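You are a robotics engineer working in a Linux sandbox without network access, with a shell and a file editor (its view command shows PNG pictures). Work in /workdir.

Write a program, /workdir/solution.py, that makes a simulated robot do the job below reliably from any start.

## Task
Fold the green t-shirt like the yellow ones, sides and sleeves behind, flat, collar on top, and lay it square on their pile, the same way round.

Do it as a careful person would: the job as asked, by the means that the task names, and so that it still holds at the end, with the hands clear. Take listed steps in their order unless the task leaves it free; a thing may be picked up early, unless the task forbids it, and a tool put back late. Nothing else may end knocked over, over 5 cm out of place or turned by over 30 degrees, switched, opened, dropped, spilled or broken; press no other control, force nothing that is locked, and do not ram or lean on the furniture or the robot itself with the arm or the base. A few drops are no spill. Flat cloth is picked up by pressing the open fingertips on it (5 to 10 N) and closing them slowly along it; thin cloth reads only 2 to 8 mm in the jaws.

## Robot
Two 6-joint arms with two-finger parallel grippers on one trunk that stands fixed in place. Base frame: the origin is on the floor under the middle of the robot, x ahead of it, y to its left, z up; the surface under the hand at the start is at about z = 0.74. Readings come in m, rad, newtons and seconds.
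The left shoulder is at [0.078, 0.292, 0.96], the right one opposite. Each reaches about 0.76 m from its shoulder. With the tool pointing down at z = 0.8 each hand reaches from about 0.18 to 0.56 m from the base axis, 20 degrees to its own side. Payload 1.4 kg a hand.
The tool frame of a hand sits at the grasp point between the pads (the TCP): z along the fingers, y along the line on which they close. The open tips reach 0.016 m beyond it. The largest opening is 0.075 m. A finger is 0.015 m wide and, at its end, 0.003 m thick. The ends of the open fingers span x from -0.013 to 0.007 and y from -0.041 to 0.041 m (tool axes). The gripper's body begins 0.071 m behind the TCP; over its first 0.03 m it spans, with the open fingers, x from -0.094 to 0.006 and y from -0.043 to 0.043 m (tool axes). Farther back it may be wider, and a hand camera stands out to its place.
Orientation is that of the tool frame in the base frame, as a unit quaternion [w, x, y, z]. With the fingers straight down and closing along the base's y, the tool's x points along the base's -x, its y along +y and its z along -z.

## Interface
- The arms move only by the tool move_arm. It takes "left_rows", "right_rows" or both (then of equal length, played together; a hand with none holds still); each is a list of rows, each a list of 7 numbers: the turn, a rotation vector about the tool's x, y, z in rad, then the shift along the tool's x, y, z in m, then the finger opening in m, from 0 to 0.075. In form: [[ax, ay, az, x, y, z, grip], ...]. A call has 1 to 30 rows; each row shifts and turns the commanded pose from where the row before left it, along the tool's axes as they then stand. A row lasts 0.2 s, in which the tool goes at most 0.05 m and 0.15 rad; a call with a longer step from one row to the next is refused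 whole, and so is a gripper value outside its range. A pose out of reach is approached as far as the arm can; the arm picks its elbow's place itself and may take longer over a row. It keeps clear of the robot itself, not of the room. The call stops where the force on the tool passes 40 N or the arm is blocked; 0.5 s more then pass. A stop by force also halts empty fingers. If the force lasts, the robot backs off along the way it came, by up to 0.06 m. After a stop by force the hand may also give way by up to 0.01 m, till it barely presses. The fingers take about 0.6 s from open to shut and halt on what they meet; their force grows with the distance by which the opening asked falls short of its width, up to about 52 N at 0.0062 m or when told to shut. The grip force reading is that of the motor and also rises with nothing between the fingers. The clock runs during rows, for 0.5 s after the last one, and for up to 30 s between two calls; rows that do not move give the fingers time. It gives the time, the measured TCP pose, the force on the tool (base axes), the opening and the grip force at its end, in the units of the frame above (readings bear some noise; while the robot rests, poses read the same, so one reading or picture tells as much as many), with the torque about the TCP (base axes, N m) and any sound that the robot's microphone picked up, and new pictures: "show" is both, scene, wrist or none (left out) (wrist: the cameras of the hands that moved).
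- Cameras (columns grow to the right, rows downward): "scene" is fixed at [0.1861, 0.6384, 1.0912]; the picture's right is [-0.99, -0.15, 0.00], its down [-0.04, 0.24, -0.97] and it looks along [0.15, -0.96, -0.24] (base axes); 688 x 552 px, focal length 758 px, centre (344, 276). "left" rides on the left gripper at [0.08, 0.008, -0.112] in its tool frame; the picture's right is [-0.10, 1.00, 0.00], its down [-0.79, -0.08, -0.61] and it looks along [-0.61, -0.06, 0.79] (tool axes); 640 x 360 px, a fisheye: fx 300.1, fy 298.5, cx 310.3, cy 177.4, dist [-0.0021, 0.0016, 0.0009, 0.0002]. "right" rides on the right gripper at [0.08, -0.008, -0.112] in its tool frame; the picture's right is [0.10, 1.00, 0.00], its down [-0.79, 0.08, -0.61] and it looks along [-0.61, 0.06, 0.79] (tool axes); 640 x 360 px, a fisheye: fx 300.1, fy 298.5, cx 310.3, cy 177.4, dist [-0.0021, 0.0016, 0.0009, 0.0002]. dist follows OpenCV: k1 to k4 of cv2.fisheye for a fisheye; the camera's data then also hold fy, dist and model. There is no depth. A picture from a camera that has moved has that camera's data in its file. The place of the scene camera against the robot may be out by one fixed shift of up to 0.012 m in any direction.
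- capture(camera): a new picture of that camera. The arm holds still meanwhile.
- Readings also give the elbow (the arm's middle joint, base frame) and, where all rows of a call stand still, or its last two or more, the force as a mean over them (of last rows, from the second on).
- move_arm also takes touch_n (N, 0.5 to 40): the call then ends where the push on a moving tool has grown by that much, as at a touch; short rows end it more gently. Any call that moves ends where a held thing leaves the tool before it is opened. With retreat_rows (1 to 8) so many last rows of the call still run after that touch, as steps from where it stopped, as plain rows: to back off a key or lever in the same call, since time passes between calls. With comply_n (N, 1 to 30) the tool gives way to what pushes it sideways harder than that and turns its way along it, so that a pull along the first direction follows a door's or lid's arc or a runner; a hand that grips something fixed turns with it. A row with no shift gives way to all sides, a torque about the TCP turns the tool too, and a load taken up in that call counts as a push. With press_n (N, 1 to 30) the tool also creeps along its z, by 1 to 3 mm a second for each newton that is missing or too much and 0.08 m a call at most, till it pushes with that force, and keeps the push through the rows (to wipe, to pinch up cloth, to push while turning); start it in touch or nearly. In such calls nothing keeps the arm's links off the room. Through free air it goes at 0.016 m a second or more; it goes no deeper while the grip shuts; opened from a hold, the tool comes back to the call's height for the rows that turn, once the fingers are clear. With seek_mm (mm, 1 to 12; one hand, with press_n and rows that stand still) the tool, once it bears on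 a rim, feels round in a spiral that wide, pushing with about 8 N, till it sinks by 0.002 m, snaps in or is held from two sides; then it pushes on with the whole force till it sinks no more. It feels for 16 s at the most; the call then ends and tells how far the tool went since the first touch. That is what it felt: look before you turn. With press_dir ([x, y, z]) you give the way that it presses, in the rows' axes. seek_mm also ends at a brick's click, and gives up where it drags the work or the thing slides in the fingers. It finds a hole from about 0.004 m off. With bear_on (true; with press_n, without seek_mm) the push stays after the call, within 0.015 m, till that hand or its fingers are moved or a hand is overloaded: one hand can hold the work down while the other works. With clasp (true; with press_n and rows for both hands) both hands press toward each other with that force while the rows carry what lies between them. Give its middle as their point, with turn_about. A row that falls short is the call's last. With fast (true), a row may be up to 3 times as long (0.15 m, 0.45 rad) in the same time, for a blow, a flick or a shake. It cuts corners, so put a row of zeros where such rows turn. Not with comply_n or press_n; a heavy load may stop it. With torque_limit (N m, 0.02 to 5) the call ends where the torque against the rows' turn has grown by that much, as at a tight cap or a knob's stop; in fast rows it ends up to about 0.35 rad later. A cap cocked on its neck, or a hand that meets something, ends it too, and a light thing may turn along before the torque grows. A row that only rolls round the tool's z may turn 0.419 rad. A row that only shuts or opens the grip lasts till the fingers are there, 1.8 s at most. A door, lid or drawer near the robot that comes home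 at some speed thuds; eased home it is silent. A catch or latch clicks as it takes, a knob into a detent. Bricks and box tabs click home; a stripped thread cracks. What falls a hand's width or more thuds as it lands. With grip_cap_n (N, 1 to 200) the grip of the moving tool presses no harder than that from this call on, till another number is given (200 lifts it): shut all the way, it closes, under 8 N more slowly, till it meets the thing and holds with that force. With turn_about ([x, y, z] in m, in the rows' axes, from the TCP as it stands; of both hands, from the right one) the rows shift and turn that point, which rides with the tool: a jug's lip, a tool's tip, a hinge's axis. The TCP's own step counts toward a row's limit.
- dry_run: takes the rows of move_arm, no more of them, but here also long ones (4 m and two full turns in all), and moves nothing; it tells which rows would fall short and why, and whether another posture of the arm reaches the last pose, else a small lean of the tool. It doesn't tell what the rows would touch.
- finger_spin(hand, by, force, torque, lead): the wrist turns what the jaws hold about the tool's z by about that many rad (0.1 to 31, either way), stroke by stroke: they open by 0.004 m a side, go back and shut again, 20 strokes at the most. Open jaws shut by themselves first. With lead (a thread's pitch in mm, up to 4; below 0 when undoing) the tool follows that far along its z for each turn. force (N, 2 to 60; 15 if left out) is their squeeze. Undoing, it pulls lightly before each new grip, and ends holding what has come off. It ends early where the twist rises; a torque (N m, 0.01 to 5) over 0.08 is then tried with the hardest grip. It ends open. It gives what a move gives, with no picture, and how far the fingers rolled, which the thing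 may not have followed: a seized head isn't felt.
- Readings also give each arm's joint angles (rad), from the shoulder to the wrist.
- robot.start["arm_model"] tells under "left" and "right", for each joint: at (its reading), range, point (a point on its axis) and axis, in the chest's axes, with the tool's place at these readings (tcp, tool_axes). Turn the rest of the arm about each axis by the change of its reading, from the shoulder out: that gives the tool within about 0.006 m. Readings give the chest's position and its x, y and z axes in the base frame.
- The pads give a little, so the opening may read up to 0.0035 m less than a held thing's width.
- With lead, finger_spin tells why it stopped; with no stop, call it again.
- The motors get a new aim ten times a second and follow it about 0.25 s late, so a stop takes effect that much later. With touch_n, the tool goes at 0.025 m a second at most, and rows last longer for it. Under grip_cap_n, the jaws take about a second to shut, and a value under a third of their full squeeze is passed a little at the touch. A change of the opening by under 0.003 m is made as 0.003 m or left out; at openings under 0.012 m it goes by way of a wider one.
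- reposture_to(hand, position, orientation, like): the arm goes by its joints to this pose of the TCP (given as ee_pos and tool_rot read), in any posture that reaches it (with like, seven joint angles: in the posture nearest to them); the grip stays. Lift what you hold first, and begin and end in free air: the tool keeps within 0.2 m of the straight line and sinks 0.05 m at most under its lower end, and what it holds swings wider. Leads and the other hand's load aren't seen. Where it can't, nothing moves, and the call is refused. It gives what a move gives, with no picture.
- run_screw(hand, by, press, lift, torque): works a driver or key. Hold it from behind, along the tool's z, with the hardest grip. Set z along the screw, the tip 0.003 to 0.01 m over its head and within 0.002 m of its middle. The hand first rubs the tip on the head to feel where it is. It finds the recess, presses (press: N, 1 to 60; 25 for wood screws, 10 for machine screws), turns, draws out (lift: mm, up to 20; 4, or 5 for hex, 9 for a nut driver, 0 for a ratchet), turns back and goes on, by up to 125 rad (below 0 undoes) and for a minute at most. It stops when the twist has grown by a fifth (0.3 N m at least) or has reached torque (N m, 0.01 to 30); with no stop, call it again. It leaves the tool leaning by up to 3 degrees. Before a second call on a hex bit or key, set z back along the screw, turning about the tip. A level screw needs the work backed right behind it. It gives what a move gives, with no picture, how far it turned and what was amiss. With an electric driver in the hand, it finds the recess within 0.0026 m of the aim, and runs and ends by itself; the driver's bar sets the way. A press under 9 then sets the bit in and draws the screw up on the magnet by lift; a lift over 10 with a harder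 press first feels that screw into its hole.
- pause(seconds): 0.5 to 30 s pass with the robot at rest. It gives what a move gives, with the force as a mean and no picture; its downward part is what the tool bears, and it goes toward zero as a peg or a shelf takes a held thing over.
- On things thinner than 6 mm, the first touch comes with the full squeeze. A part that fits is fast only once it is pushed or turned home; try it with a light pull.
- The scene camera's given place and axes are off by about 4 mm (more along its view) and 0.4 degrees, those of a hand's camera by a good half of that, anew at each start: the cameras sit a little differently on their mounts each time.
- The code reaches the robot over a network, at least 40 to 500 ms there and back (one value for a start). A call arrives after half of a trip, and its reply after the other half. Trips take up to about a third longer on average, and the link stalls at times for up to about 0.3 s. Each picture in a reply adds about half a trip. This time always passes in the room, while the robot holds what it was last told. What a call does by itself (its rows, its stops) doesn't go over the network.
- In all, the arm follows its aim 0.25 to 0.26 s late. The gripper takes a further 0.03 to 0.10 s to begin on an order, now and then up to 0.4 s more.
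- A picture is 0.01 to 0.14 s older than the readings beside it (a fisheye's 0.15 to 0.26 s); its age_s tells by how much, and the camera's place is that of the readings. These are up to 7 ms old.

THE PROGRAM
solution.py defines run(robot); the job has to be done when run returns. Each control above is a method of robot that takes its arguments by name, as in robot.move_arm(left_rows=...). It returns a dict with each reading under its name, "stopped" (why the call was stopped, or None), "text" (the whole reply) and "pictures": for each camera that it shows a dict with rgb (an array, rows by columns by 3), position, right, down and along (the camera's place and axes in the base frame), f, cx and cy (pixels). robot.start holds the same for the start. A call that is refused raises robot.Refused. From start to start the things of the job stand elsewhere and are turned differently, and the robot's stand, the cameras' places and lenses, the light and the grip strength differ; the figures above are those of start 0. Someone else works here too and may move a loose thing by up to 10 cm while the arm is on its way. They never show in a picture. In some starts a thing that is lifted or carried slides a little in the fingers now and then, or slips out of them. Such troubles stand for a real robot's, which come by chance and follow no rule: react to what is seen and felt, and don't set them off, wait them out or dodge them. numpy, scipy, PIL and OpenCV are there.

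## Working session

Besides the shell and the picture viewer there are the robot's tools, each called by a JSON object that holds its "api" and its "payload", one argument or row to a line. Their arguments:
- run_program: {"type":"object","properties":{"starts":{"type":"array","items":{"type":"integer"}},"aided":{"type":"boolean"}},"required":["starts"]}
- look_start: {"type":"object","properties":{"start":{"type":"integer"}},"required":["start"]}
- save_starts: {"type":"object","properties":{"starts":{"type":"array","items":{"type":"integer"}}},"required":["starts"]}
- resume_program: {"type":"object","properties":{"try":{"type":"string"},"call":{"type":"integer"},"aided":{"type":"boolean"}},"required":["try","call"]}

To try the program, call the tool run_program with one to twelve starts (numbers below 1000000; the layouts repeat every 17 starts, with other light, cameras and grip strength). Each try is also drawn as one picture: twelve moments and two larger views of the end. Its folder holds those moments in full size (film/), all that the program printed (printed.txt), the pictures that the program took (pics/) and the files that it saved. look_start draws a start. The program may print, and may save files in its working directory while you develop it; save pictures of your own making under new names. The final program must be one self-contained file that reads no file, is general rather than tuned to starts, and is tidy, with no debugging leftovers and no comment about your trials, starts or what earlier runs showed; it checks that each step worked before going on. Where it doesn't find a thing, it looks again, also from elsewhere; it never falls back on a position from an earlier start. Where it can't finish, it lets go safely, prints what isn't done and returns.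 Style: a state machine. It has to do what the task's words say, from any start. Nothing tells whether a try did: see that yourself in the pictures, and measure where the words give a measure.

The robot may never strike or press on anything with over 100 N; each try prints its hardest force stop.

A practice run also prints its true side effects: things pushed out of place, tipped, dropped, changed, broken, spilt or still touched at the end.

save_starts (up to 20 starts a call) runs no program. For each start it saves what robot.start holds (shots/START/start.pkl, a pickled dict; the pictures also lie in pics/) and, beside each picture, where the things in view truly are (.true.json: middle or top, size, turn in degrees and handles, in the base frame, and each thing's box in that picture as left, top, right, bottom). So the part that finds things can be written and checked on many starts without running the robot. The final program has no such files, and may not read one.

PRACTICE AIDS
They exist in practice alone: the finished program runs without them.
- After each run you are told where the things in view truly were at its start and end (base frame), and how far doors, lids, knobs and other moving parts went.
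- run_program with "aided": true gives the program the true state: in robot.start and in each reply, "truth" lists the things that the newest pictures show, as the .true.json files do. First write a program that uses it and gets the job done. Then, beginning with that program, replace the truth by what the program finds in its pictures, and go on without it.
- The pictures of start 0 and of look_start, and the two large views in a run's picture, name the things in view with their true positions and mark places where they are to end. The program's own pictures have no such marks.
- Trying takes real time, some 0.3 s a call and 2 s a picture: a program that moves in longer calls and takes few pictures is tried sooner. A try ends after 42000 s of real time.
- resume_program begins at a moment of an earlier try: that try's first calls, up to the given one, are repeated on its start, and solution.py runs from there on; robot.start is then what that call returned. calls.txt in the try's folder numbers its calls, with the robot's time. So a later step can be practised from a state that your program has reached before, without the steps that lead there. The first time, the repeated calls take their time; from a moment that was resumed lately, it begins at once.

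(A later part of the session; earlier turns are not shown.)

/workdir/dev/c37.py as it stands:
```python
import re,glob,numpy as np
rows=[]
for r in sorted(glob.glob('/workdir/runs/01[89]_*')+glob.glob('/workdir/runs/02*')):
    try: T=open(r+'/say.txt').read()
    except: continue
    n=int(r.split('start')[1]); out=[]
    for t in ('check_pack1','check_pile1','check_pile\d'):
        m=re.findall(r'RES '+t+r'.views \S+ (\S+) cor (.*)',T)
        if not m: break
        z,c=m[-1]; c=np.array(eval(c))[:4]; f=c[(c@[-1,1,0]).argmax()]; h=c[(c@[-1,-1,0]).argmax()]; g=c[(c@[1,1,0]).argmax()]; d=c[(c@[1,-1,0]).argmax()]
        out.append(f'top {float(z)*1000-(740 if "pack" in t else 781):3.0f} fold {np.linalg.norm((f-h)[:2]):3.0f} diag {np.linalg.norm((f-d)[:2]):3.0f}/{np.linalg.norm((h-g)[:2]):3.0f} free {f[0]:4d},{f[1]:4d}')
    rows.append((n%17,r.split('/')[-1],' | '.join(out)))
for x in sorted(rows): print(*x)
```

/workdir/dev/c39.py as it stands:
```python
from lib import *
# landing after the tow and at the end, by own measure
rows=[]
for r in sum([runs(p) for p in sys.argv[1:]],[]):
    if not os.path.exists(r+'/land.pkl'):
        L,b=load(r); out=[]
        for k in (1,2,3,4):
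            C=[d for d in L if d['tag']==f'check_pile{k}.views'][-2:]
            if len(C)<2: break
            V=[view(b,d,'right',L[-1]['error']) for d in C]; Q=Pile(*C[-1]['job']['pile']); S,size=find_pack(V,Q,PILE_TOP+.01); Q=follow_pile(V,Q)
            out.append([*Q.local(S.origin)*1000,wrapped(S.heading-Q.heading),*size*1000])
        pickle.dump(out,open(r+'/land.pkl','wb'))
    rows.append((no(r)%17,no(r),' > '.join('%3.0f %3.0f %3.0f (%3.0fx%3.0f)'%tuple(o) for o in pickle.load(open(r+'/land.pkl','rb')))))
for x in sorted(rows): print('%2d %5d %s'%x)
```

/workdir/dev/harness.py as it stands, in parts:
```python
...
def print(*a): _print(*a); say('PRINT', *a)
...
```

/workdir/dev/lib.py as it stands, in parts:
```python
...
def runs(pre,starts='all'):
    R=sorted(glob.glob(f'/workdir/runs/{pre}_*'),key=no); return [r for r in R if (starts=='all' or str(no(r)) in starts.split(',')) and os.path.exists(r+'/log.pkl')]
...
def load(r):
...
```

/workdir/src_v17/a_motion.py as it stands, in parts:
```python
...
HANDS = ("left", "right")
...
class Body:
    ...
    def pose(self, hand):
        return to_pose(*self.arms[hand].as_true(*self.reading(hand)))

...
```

View /workdir/runs/023_start10418/film.png

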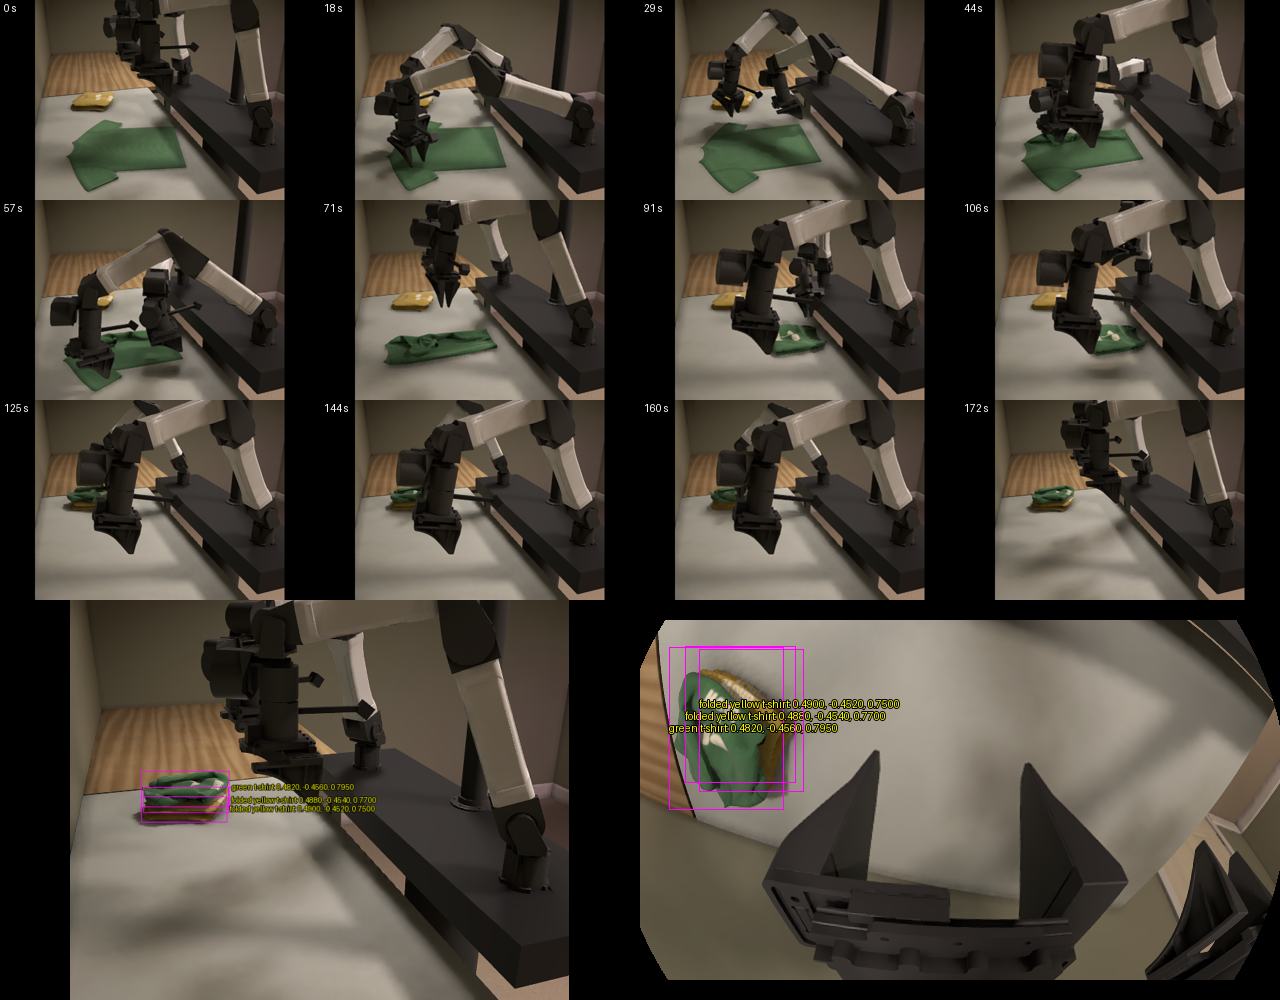

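View /workdir/dev/v.png

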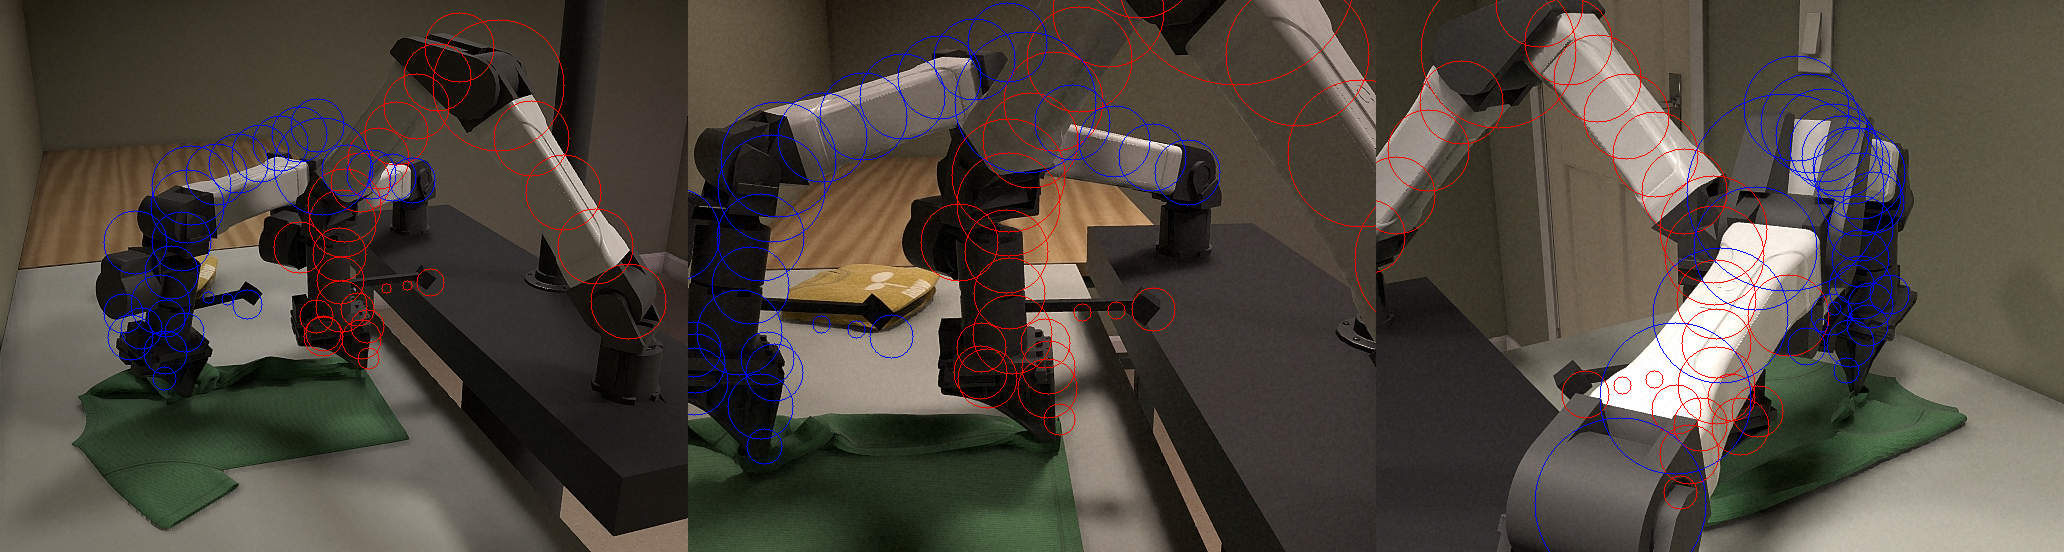

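```bash
cd /workdir/dev && python - <<'EOF'
from lib import *
L,b=load(runs('023','10418')[0])
for i in range(20,29):
    d=L[i]; b.reply=d
    for h in HANDS: print(i,h[0],(b.pose(h)*[1e3,1e3,1e3,1,1,1]).round().astype(int),d[h+'_joint angles'],d[h+'_wrist_force'],d[h+'_torque'],d[h+'_elbow'])
    print('  ',{k:v for k,v in d.items() if k not in L[19] })
EOF
O=v2 OMP_NUM_THREADS=1 python c14.py 023 all 6 check_pack1 check_pile1 'check_pile.'; python c37.py 2>/dev/null | grep 023_; OMP_NUM_THREADS=1 python c39.py 023
```

```text
20 l [ 244 -123  743    2    0  -16] [1.011, 1.164, 0.0, 0.972, 1.101, 1.309, 1.058] [4.0, 0.4, 9.1] [0.16, -0.11, -0.05] [0.1988, 0.078, 1.0642]
20 r [ 517 -210  739  -41    0   16] [0.227, 0.822, 0.0, 1.557, 0.504, 1.805, 0.927] [-4.4, -1.6, 11.6] [0.1, -0.04, 0.05] [0.268, -0.2521, 1.14]
   {'left_mean force': [1.44, -0.01, 5.61], 'right_mean force': [-2.68, -0.87, 5.65]}
21 l [ 240 -121  744    2    1  -17] [1.011, 1.161, 0.0, 0.988, 1.105, 1.295, 1.061] [4.5, -1.8, 9.9] [0.1, -0.07, -0.04] [0.199, 0.0779, 1.0649]
21 r [ 523 -207  739  -41    1   17] [0.227, 0.824, 0.0, 1.557, 0.482, 1.801, 0.932] [-2.9, -0.3, 8.9] [0.03, 0.05, 0.03] [0.268, -0.2521, 1.14]
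   {'left_mean force': [3.26, -1.08, 10.07], 'right_mean force': [-2.52, -0.22, 8.41]}
22 l [254 -15 756  -4  -6  -4] [0.894, 0.648, 0.0, 1.852, 0.559, 1.417, 0.855] [1.2, 0.3, 0.4] [0.04, 0.01, 0.02] [0.1722, 0.16, 1.171]
22 r [542  11 789  24  -6  17] [0.637, 1.302, 0.0, 0.424, 1.052, 1.742, 0.188] [-2.6, -1.7, 2.9] [-0.05, -0.06, -0.05] [0.2811, -0.1369, 1.03]
   {'the right forearm leant on something, up to 12 N': '', 'stops so far': 1, 'stopped in row 14 (right hand)': 'the arm was blocked (forearm on the other arm); the commanded pose is now the measured one'}
23 l [256 -18 756  -4  -7  -4] [0.888, 0.648, 0.0, 1.854, 0.546, 1.407, 0.855] [-1.0, 0.7, -0.8] [0.02, -0.01, -0.01] [0.1729, 0.1611, 1.171]
23 r [517  -9 758  25  -8   9] [0.637, 1.316, 0.0, 0.515, 1.082, 1.747, 0.188] [-26.3, -19.5, -5.0] [-0.03, 0.02, -0.04] [0.2819, -0.1359, 1.0271]
   {'stops so far': '2, the hardest at 40 N', 'stopped in row 2 (right hand)': 'the force on the tool passed its limit at 40 N (the readings are from after the stop); the commanded pose is now the measured one'}
24 l [255 -16 756  -4  -7  -4] [0.888, 0.646, 0.0, 1.852, 0.555, 1.41, 0.855] [0.9, -0.4, 0.4] [0.01, -0.02, 0.0] [0.1729, 0.1611, 1.171]
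24 r [513 -12 754  25  -8   8] [0.635, 1.33, 0.0, 0.504, 1.1, 1.747, 0.188] [3.6, 3.3, -0.7] [-0.06, -0.01, -0.05] [0.2821, -0.136, 1.023]
   {'left_mean force': [-0.18, 0.63, -0.09], 'right_mean force': [3.18, 2.45, -0.49], 'stops so far': '2, the hardest at 40 N'}
25 l [261  14 800  -1 -10  -4] [0.801, 0.456, 0.0, 1.965, 0.595, 1.37, 0.808] [2.7, -2.2, -0.9] [-0.01, -0.01, 0.06] [0.1552, 0.202, 1.197]
25 r [513 -12 754  25  -8   8] [0.635, 1.328, 0.0, 0.506, 1.098, 1.747, 0.188] [1.0, 1.7, -1.1] [0.0, 0.01, -0.01] [0.2821, -0.136, 1.023]
   {'stops so far': '2, the hardest at 40 N'}
26 l [463 328 930   2   0  11] [-0.089, 0.431, 0.0, 1.412, 1.052, 1.524, -0.028] [-1.6, 0.7, -0.1] [-0.06, -0.01, 0.02] [0.19, 0.3109, 1.1999]
26 r [513 -12 754  25  -8   8] [0.635, 1.328, 0.0, 0.508, 1.096, 1.747, 0.188] [0.7, 0.3, -0.5] [-0.03, 0.02, -0.04] [0.2819, -0.136, 1.0239]
   {'stops so far': '2, the hardest at 40 N'}
27 l [458 329 930   1   0  10] [-0.091, 0.431, 0.0, 1.408, 1.072, 1.524, -0.049] [-1.7, 0.2, -1.0] [-0.05, -0.03, 0.02] [0.19, 0.3119, 1.2]
27 r [490  -6 726  26  -5   8] [0.651, 1.222, 0.0, 0.829, 0.88, 1.682, 0.19] [-3.0, -1.7, 0.2] [-0.08, -0.02, -0.03] [0.273, -0.138, 1.05]
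   {'stops so far': '2, the hardest at 40 N'}
28 l [458 329 931   1   0  10] [-0.091, 0.431, 0.0, 1.408, 1.072, 1.524, -0.049] [-1.1, -1.0, -1.5] [-0.07, -0.01, 0.04] [0.19, 0.3119, 1.2]
28 r [501   5 735  26  -4  10] [0.649, 1.213, 0.0, 0.81, 0.855, 1.67, 0.19] [3.9, 3.0, 12.2] [0.04, 0.08, -0.02] [0.2729, -0.138, 1.0519]
   {'left_mean force': [-1.83, -0.14, -1.11], 'right_mean force': [4.23, 2.52, 3.64], 'stops so far': '2, the hardest at 40 N'}
7 023_start10564 top  36 fold 182 diag 240/245 free  -83,  82 | top  32 fold 174 diag 239/241 free  -65, 101 | top  35 fold 174 diag 239/246 free  -84,  91
9 023_start10549 top  40 fold 170 diag 243/236 free  -83,  69 | top  38 fold 174 diag 241/242 free  -64,  98 | top  37 fold 176 diag 243/246 free  -81,  90
11 023_start10500 top  37 fold 183 diag 241/248 free  -83,  84 | top  37 fold 169 diag 238/238 free  -68,  92 | top  37 fold 164 diag 238/242 free  -98,  78
11 023_start10517 top  36 fold 167 diag 243/242 free  -78,  75 | top  34 fold 156 diag 242/236 free  -45,  88 | top  33 fold 157 diag 233/237 free  -96,  82
12 023_start10586 top  38 fold 164 diag 239/234 free  -87,  75 | top  38 fold 161 diag 238/226 free  -61,  84 | top  38 fold 160 diag 238/227 free  -86,  86
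13 023_start10604 top  44 fold 166 diag 231/234 free  -84,  78 | top  41 fold 159 diag 239/231 free  -44,  90 | top  40 fold 157 diag 239/238 free  -78,  83
14 023_start10418 top  43 fold 162 diag 235/234 free  -70,  80 | top  46 fold 153 diag 216/227 free  -38,  81 | top  43 fold 151 diag 228/226 free  -79,  71
14 023_start10435 top  37 fold 178 diag 243/236 free  -77,  98 | top  38 fold 168 diag 246/238 free  -73,  99 | top  33 fold 167 diag 245/244 free  -92,  87
14 023_start10452 
14 023_start10469 top  35 fold 176 diag 243/249 free  -94,  70 | top  33 fold 162 diag 241/241 free  -68,  93 | top  32 fold 164 diag 238/240 free  -88,  88
14 023_start10486 top  40 fold 169 diag 240/244 free  -75,  72 | top  37 fold 172 diag 241/244 free  -51,  93 | top  33 fold 169 diag 240/244 free  -81,  86
16 023_start10539 top  36 fold 183 diag 251/243 free  -74,  88 | top  37 fold 178 diag 251/247 free  -70,  90 | top  38 fold 174 diag 250/246 free  -94,  94
 7 10564  26  20   5 (186x190) >   3   2  -3 (192x191)
 9 10549  20  18   9 (184x189) >  -7   1  -2 (187x188)
11 10500  26  15   5 (191x190) >  -5  -5   2 (193x190)
11 10517  37  -1  -3 (183x179) >   4  11   4 (194x176) >  -5   2   0 (192x178)
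12 10586  35   4   5 (183x172) >   3  -4  -2 (192x172)
13 10604  39   5  -0 (184x178) >  10  -6  -2 (194x177)
14 10418  24  -6 -11 (201x186) >  11  -2  -6 (198x191) >   3   0  -3 (197x197)
14 10435  11  12  -3 (191x179) >  -6   2  -2 (196x179)
14 10452 
14 10469  16   6  -3 (187x175) >  -3   0  -5 (194x173)
14 10486  19  -3  -6 (190x187) >   4   4   0 (199x190)
16 10539  26   7   7 (184x199) >   4   7   1 (196x195)
```

View /workdir/dev/v2.png

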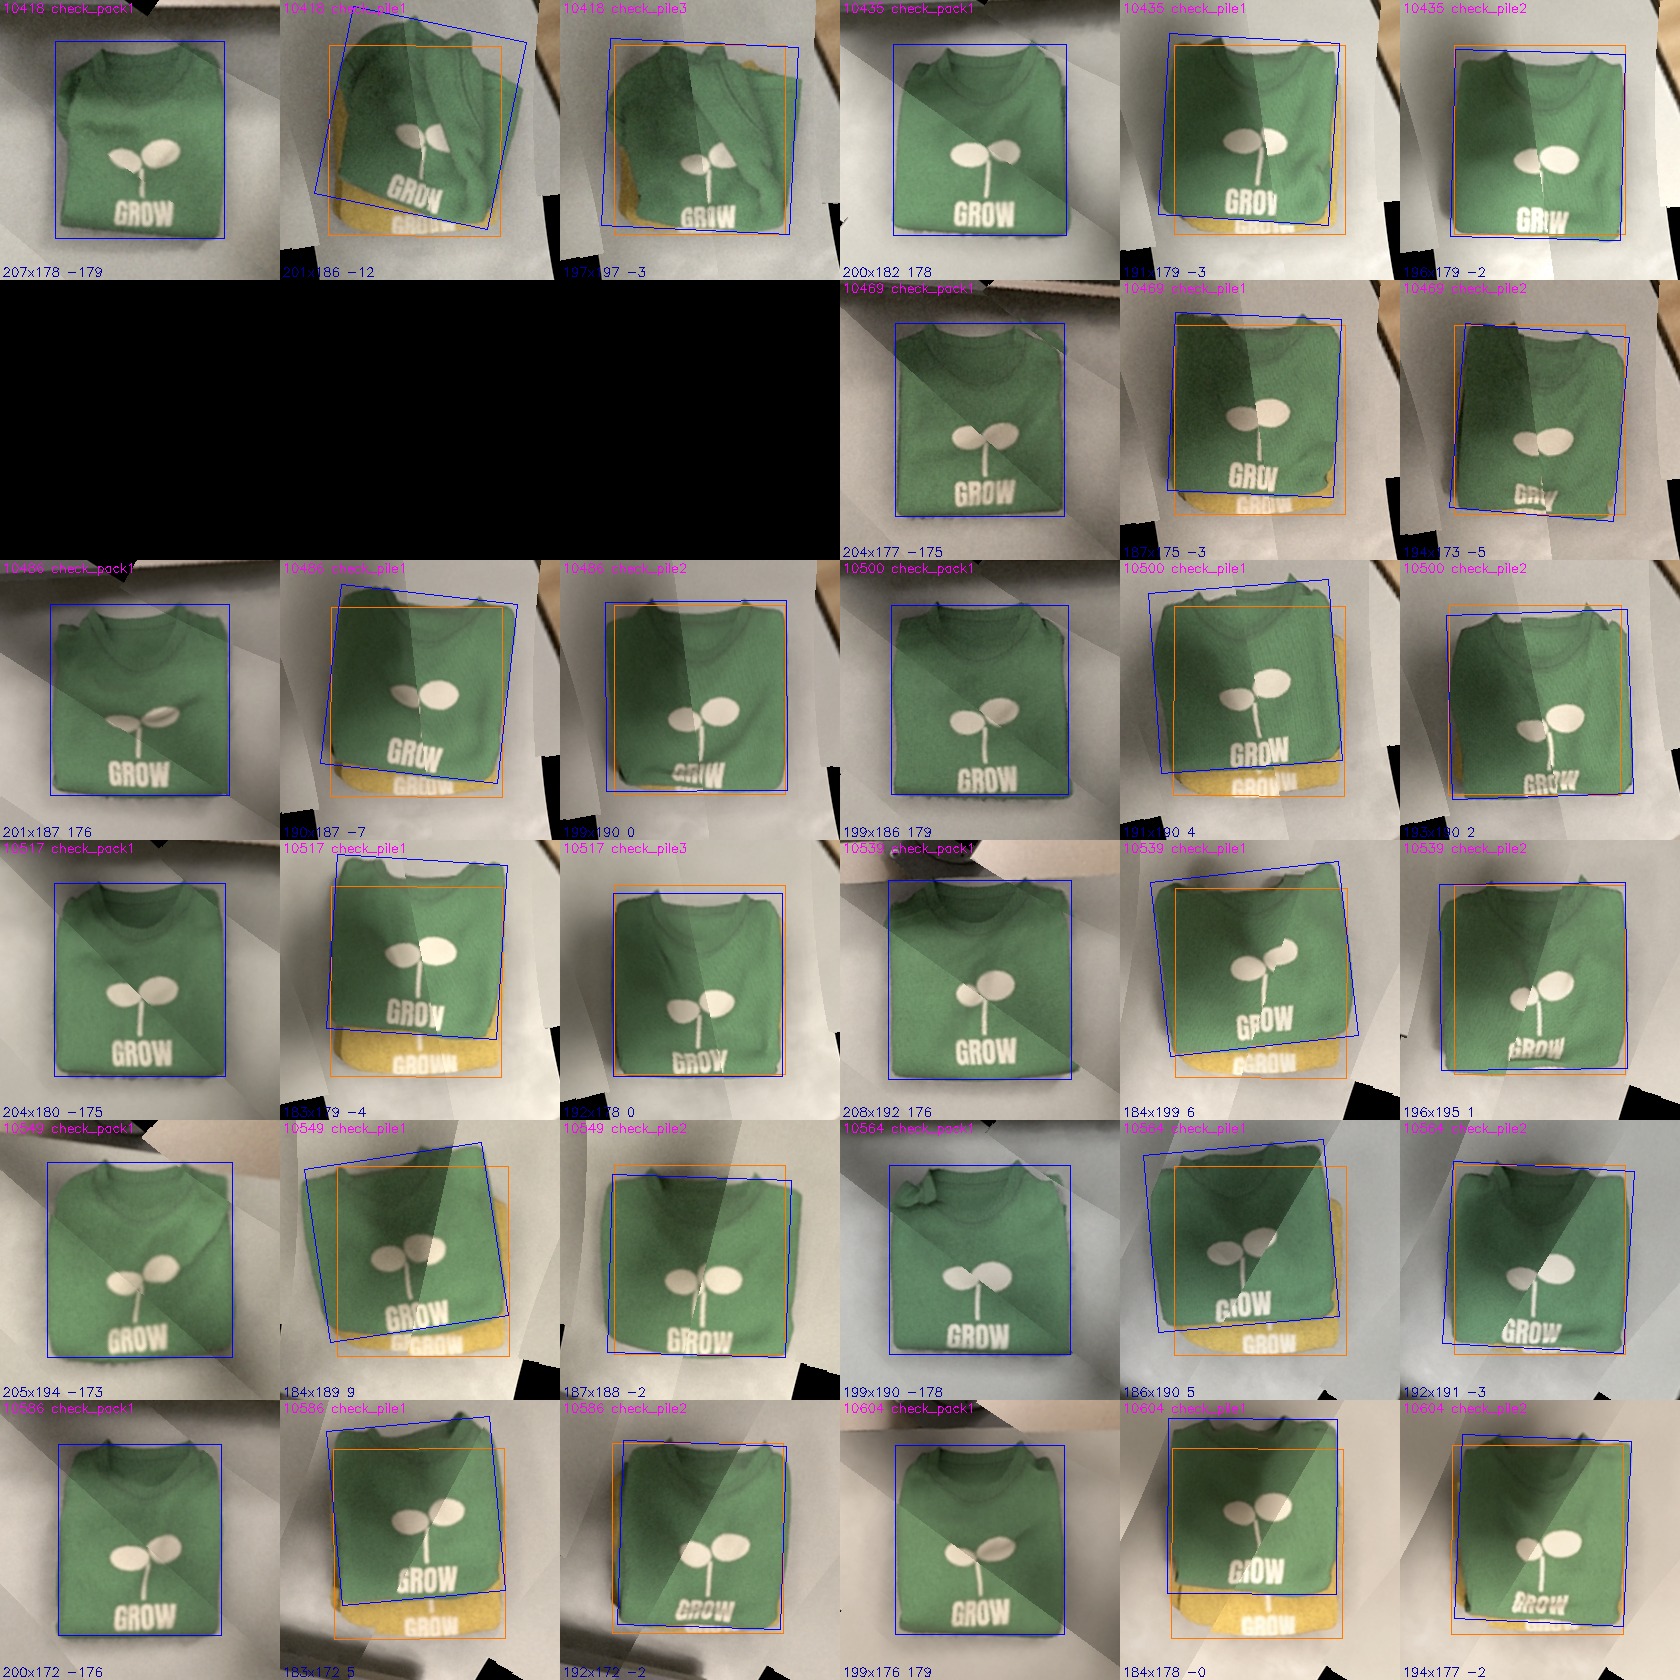

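```bash
cd /workdir; wc -l src/*.py; ls dev | head -100
```

```text
  339 src/a_motion.py
  353 src/b_camera.py
  190 src/c_hands.py
  357 src/d_job.py
 1239 total
base.py
c1.py
c10.py
c11.py
c12.py
c13.py
c14.py
c15.py
c16.py
c17.py
c18.py
c19.py
c2.py
c20.py
c21.py
c22.py
c23.py
c24.py
c25.py
c26.py
c27.py
c28.py
c29.py
c3.py
c30.py
c31.py
c32.py
c33.py
c34.py
c35.py
c36.py
c37.py
c38.py
c39.py
c4.py
c40.py
c41.py
c5.py
c6.py
c7.py
c8.py
c9.py
e1.py
e10.py
e11.py
e12.py
e13.py
e14.py
e15.py
e16.py
e17.py
e2.py
e3.py
e4.py
e5.py
e6.py
e7.py
e8.py
e9.py
ed.py
fake.py
fake_hooks.py
harness.py
k1.py
k2.py
k3.py
k4.py
k5.py
lib.py
m0.png
m1.png
m2.png
mont.py
p1.py
p2.py
p3.py
p4.py
p5.py
pl.py
pl2.py
prim.py
probes.pkl
probes2.pkl
r1.py
r2.py
ref_err.txt
res.py
t1.py
t2.py
t3.py
t4.py
t5.py
t6.py
t7.py
t8.py
tags.py
top.py
tow_016.pkl
tr.py
v.png
```

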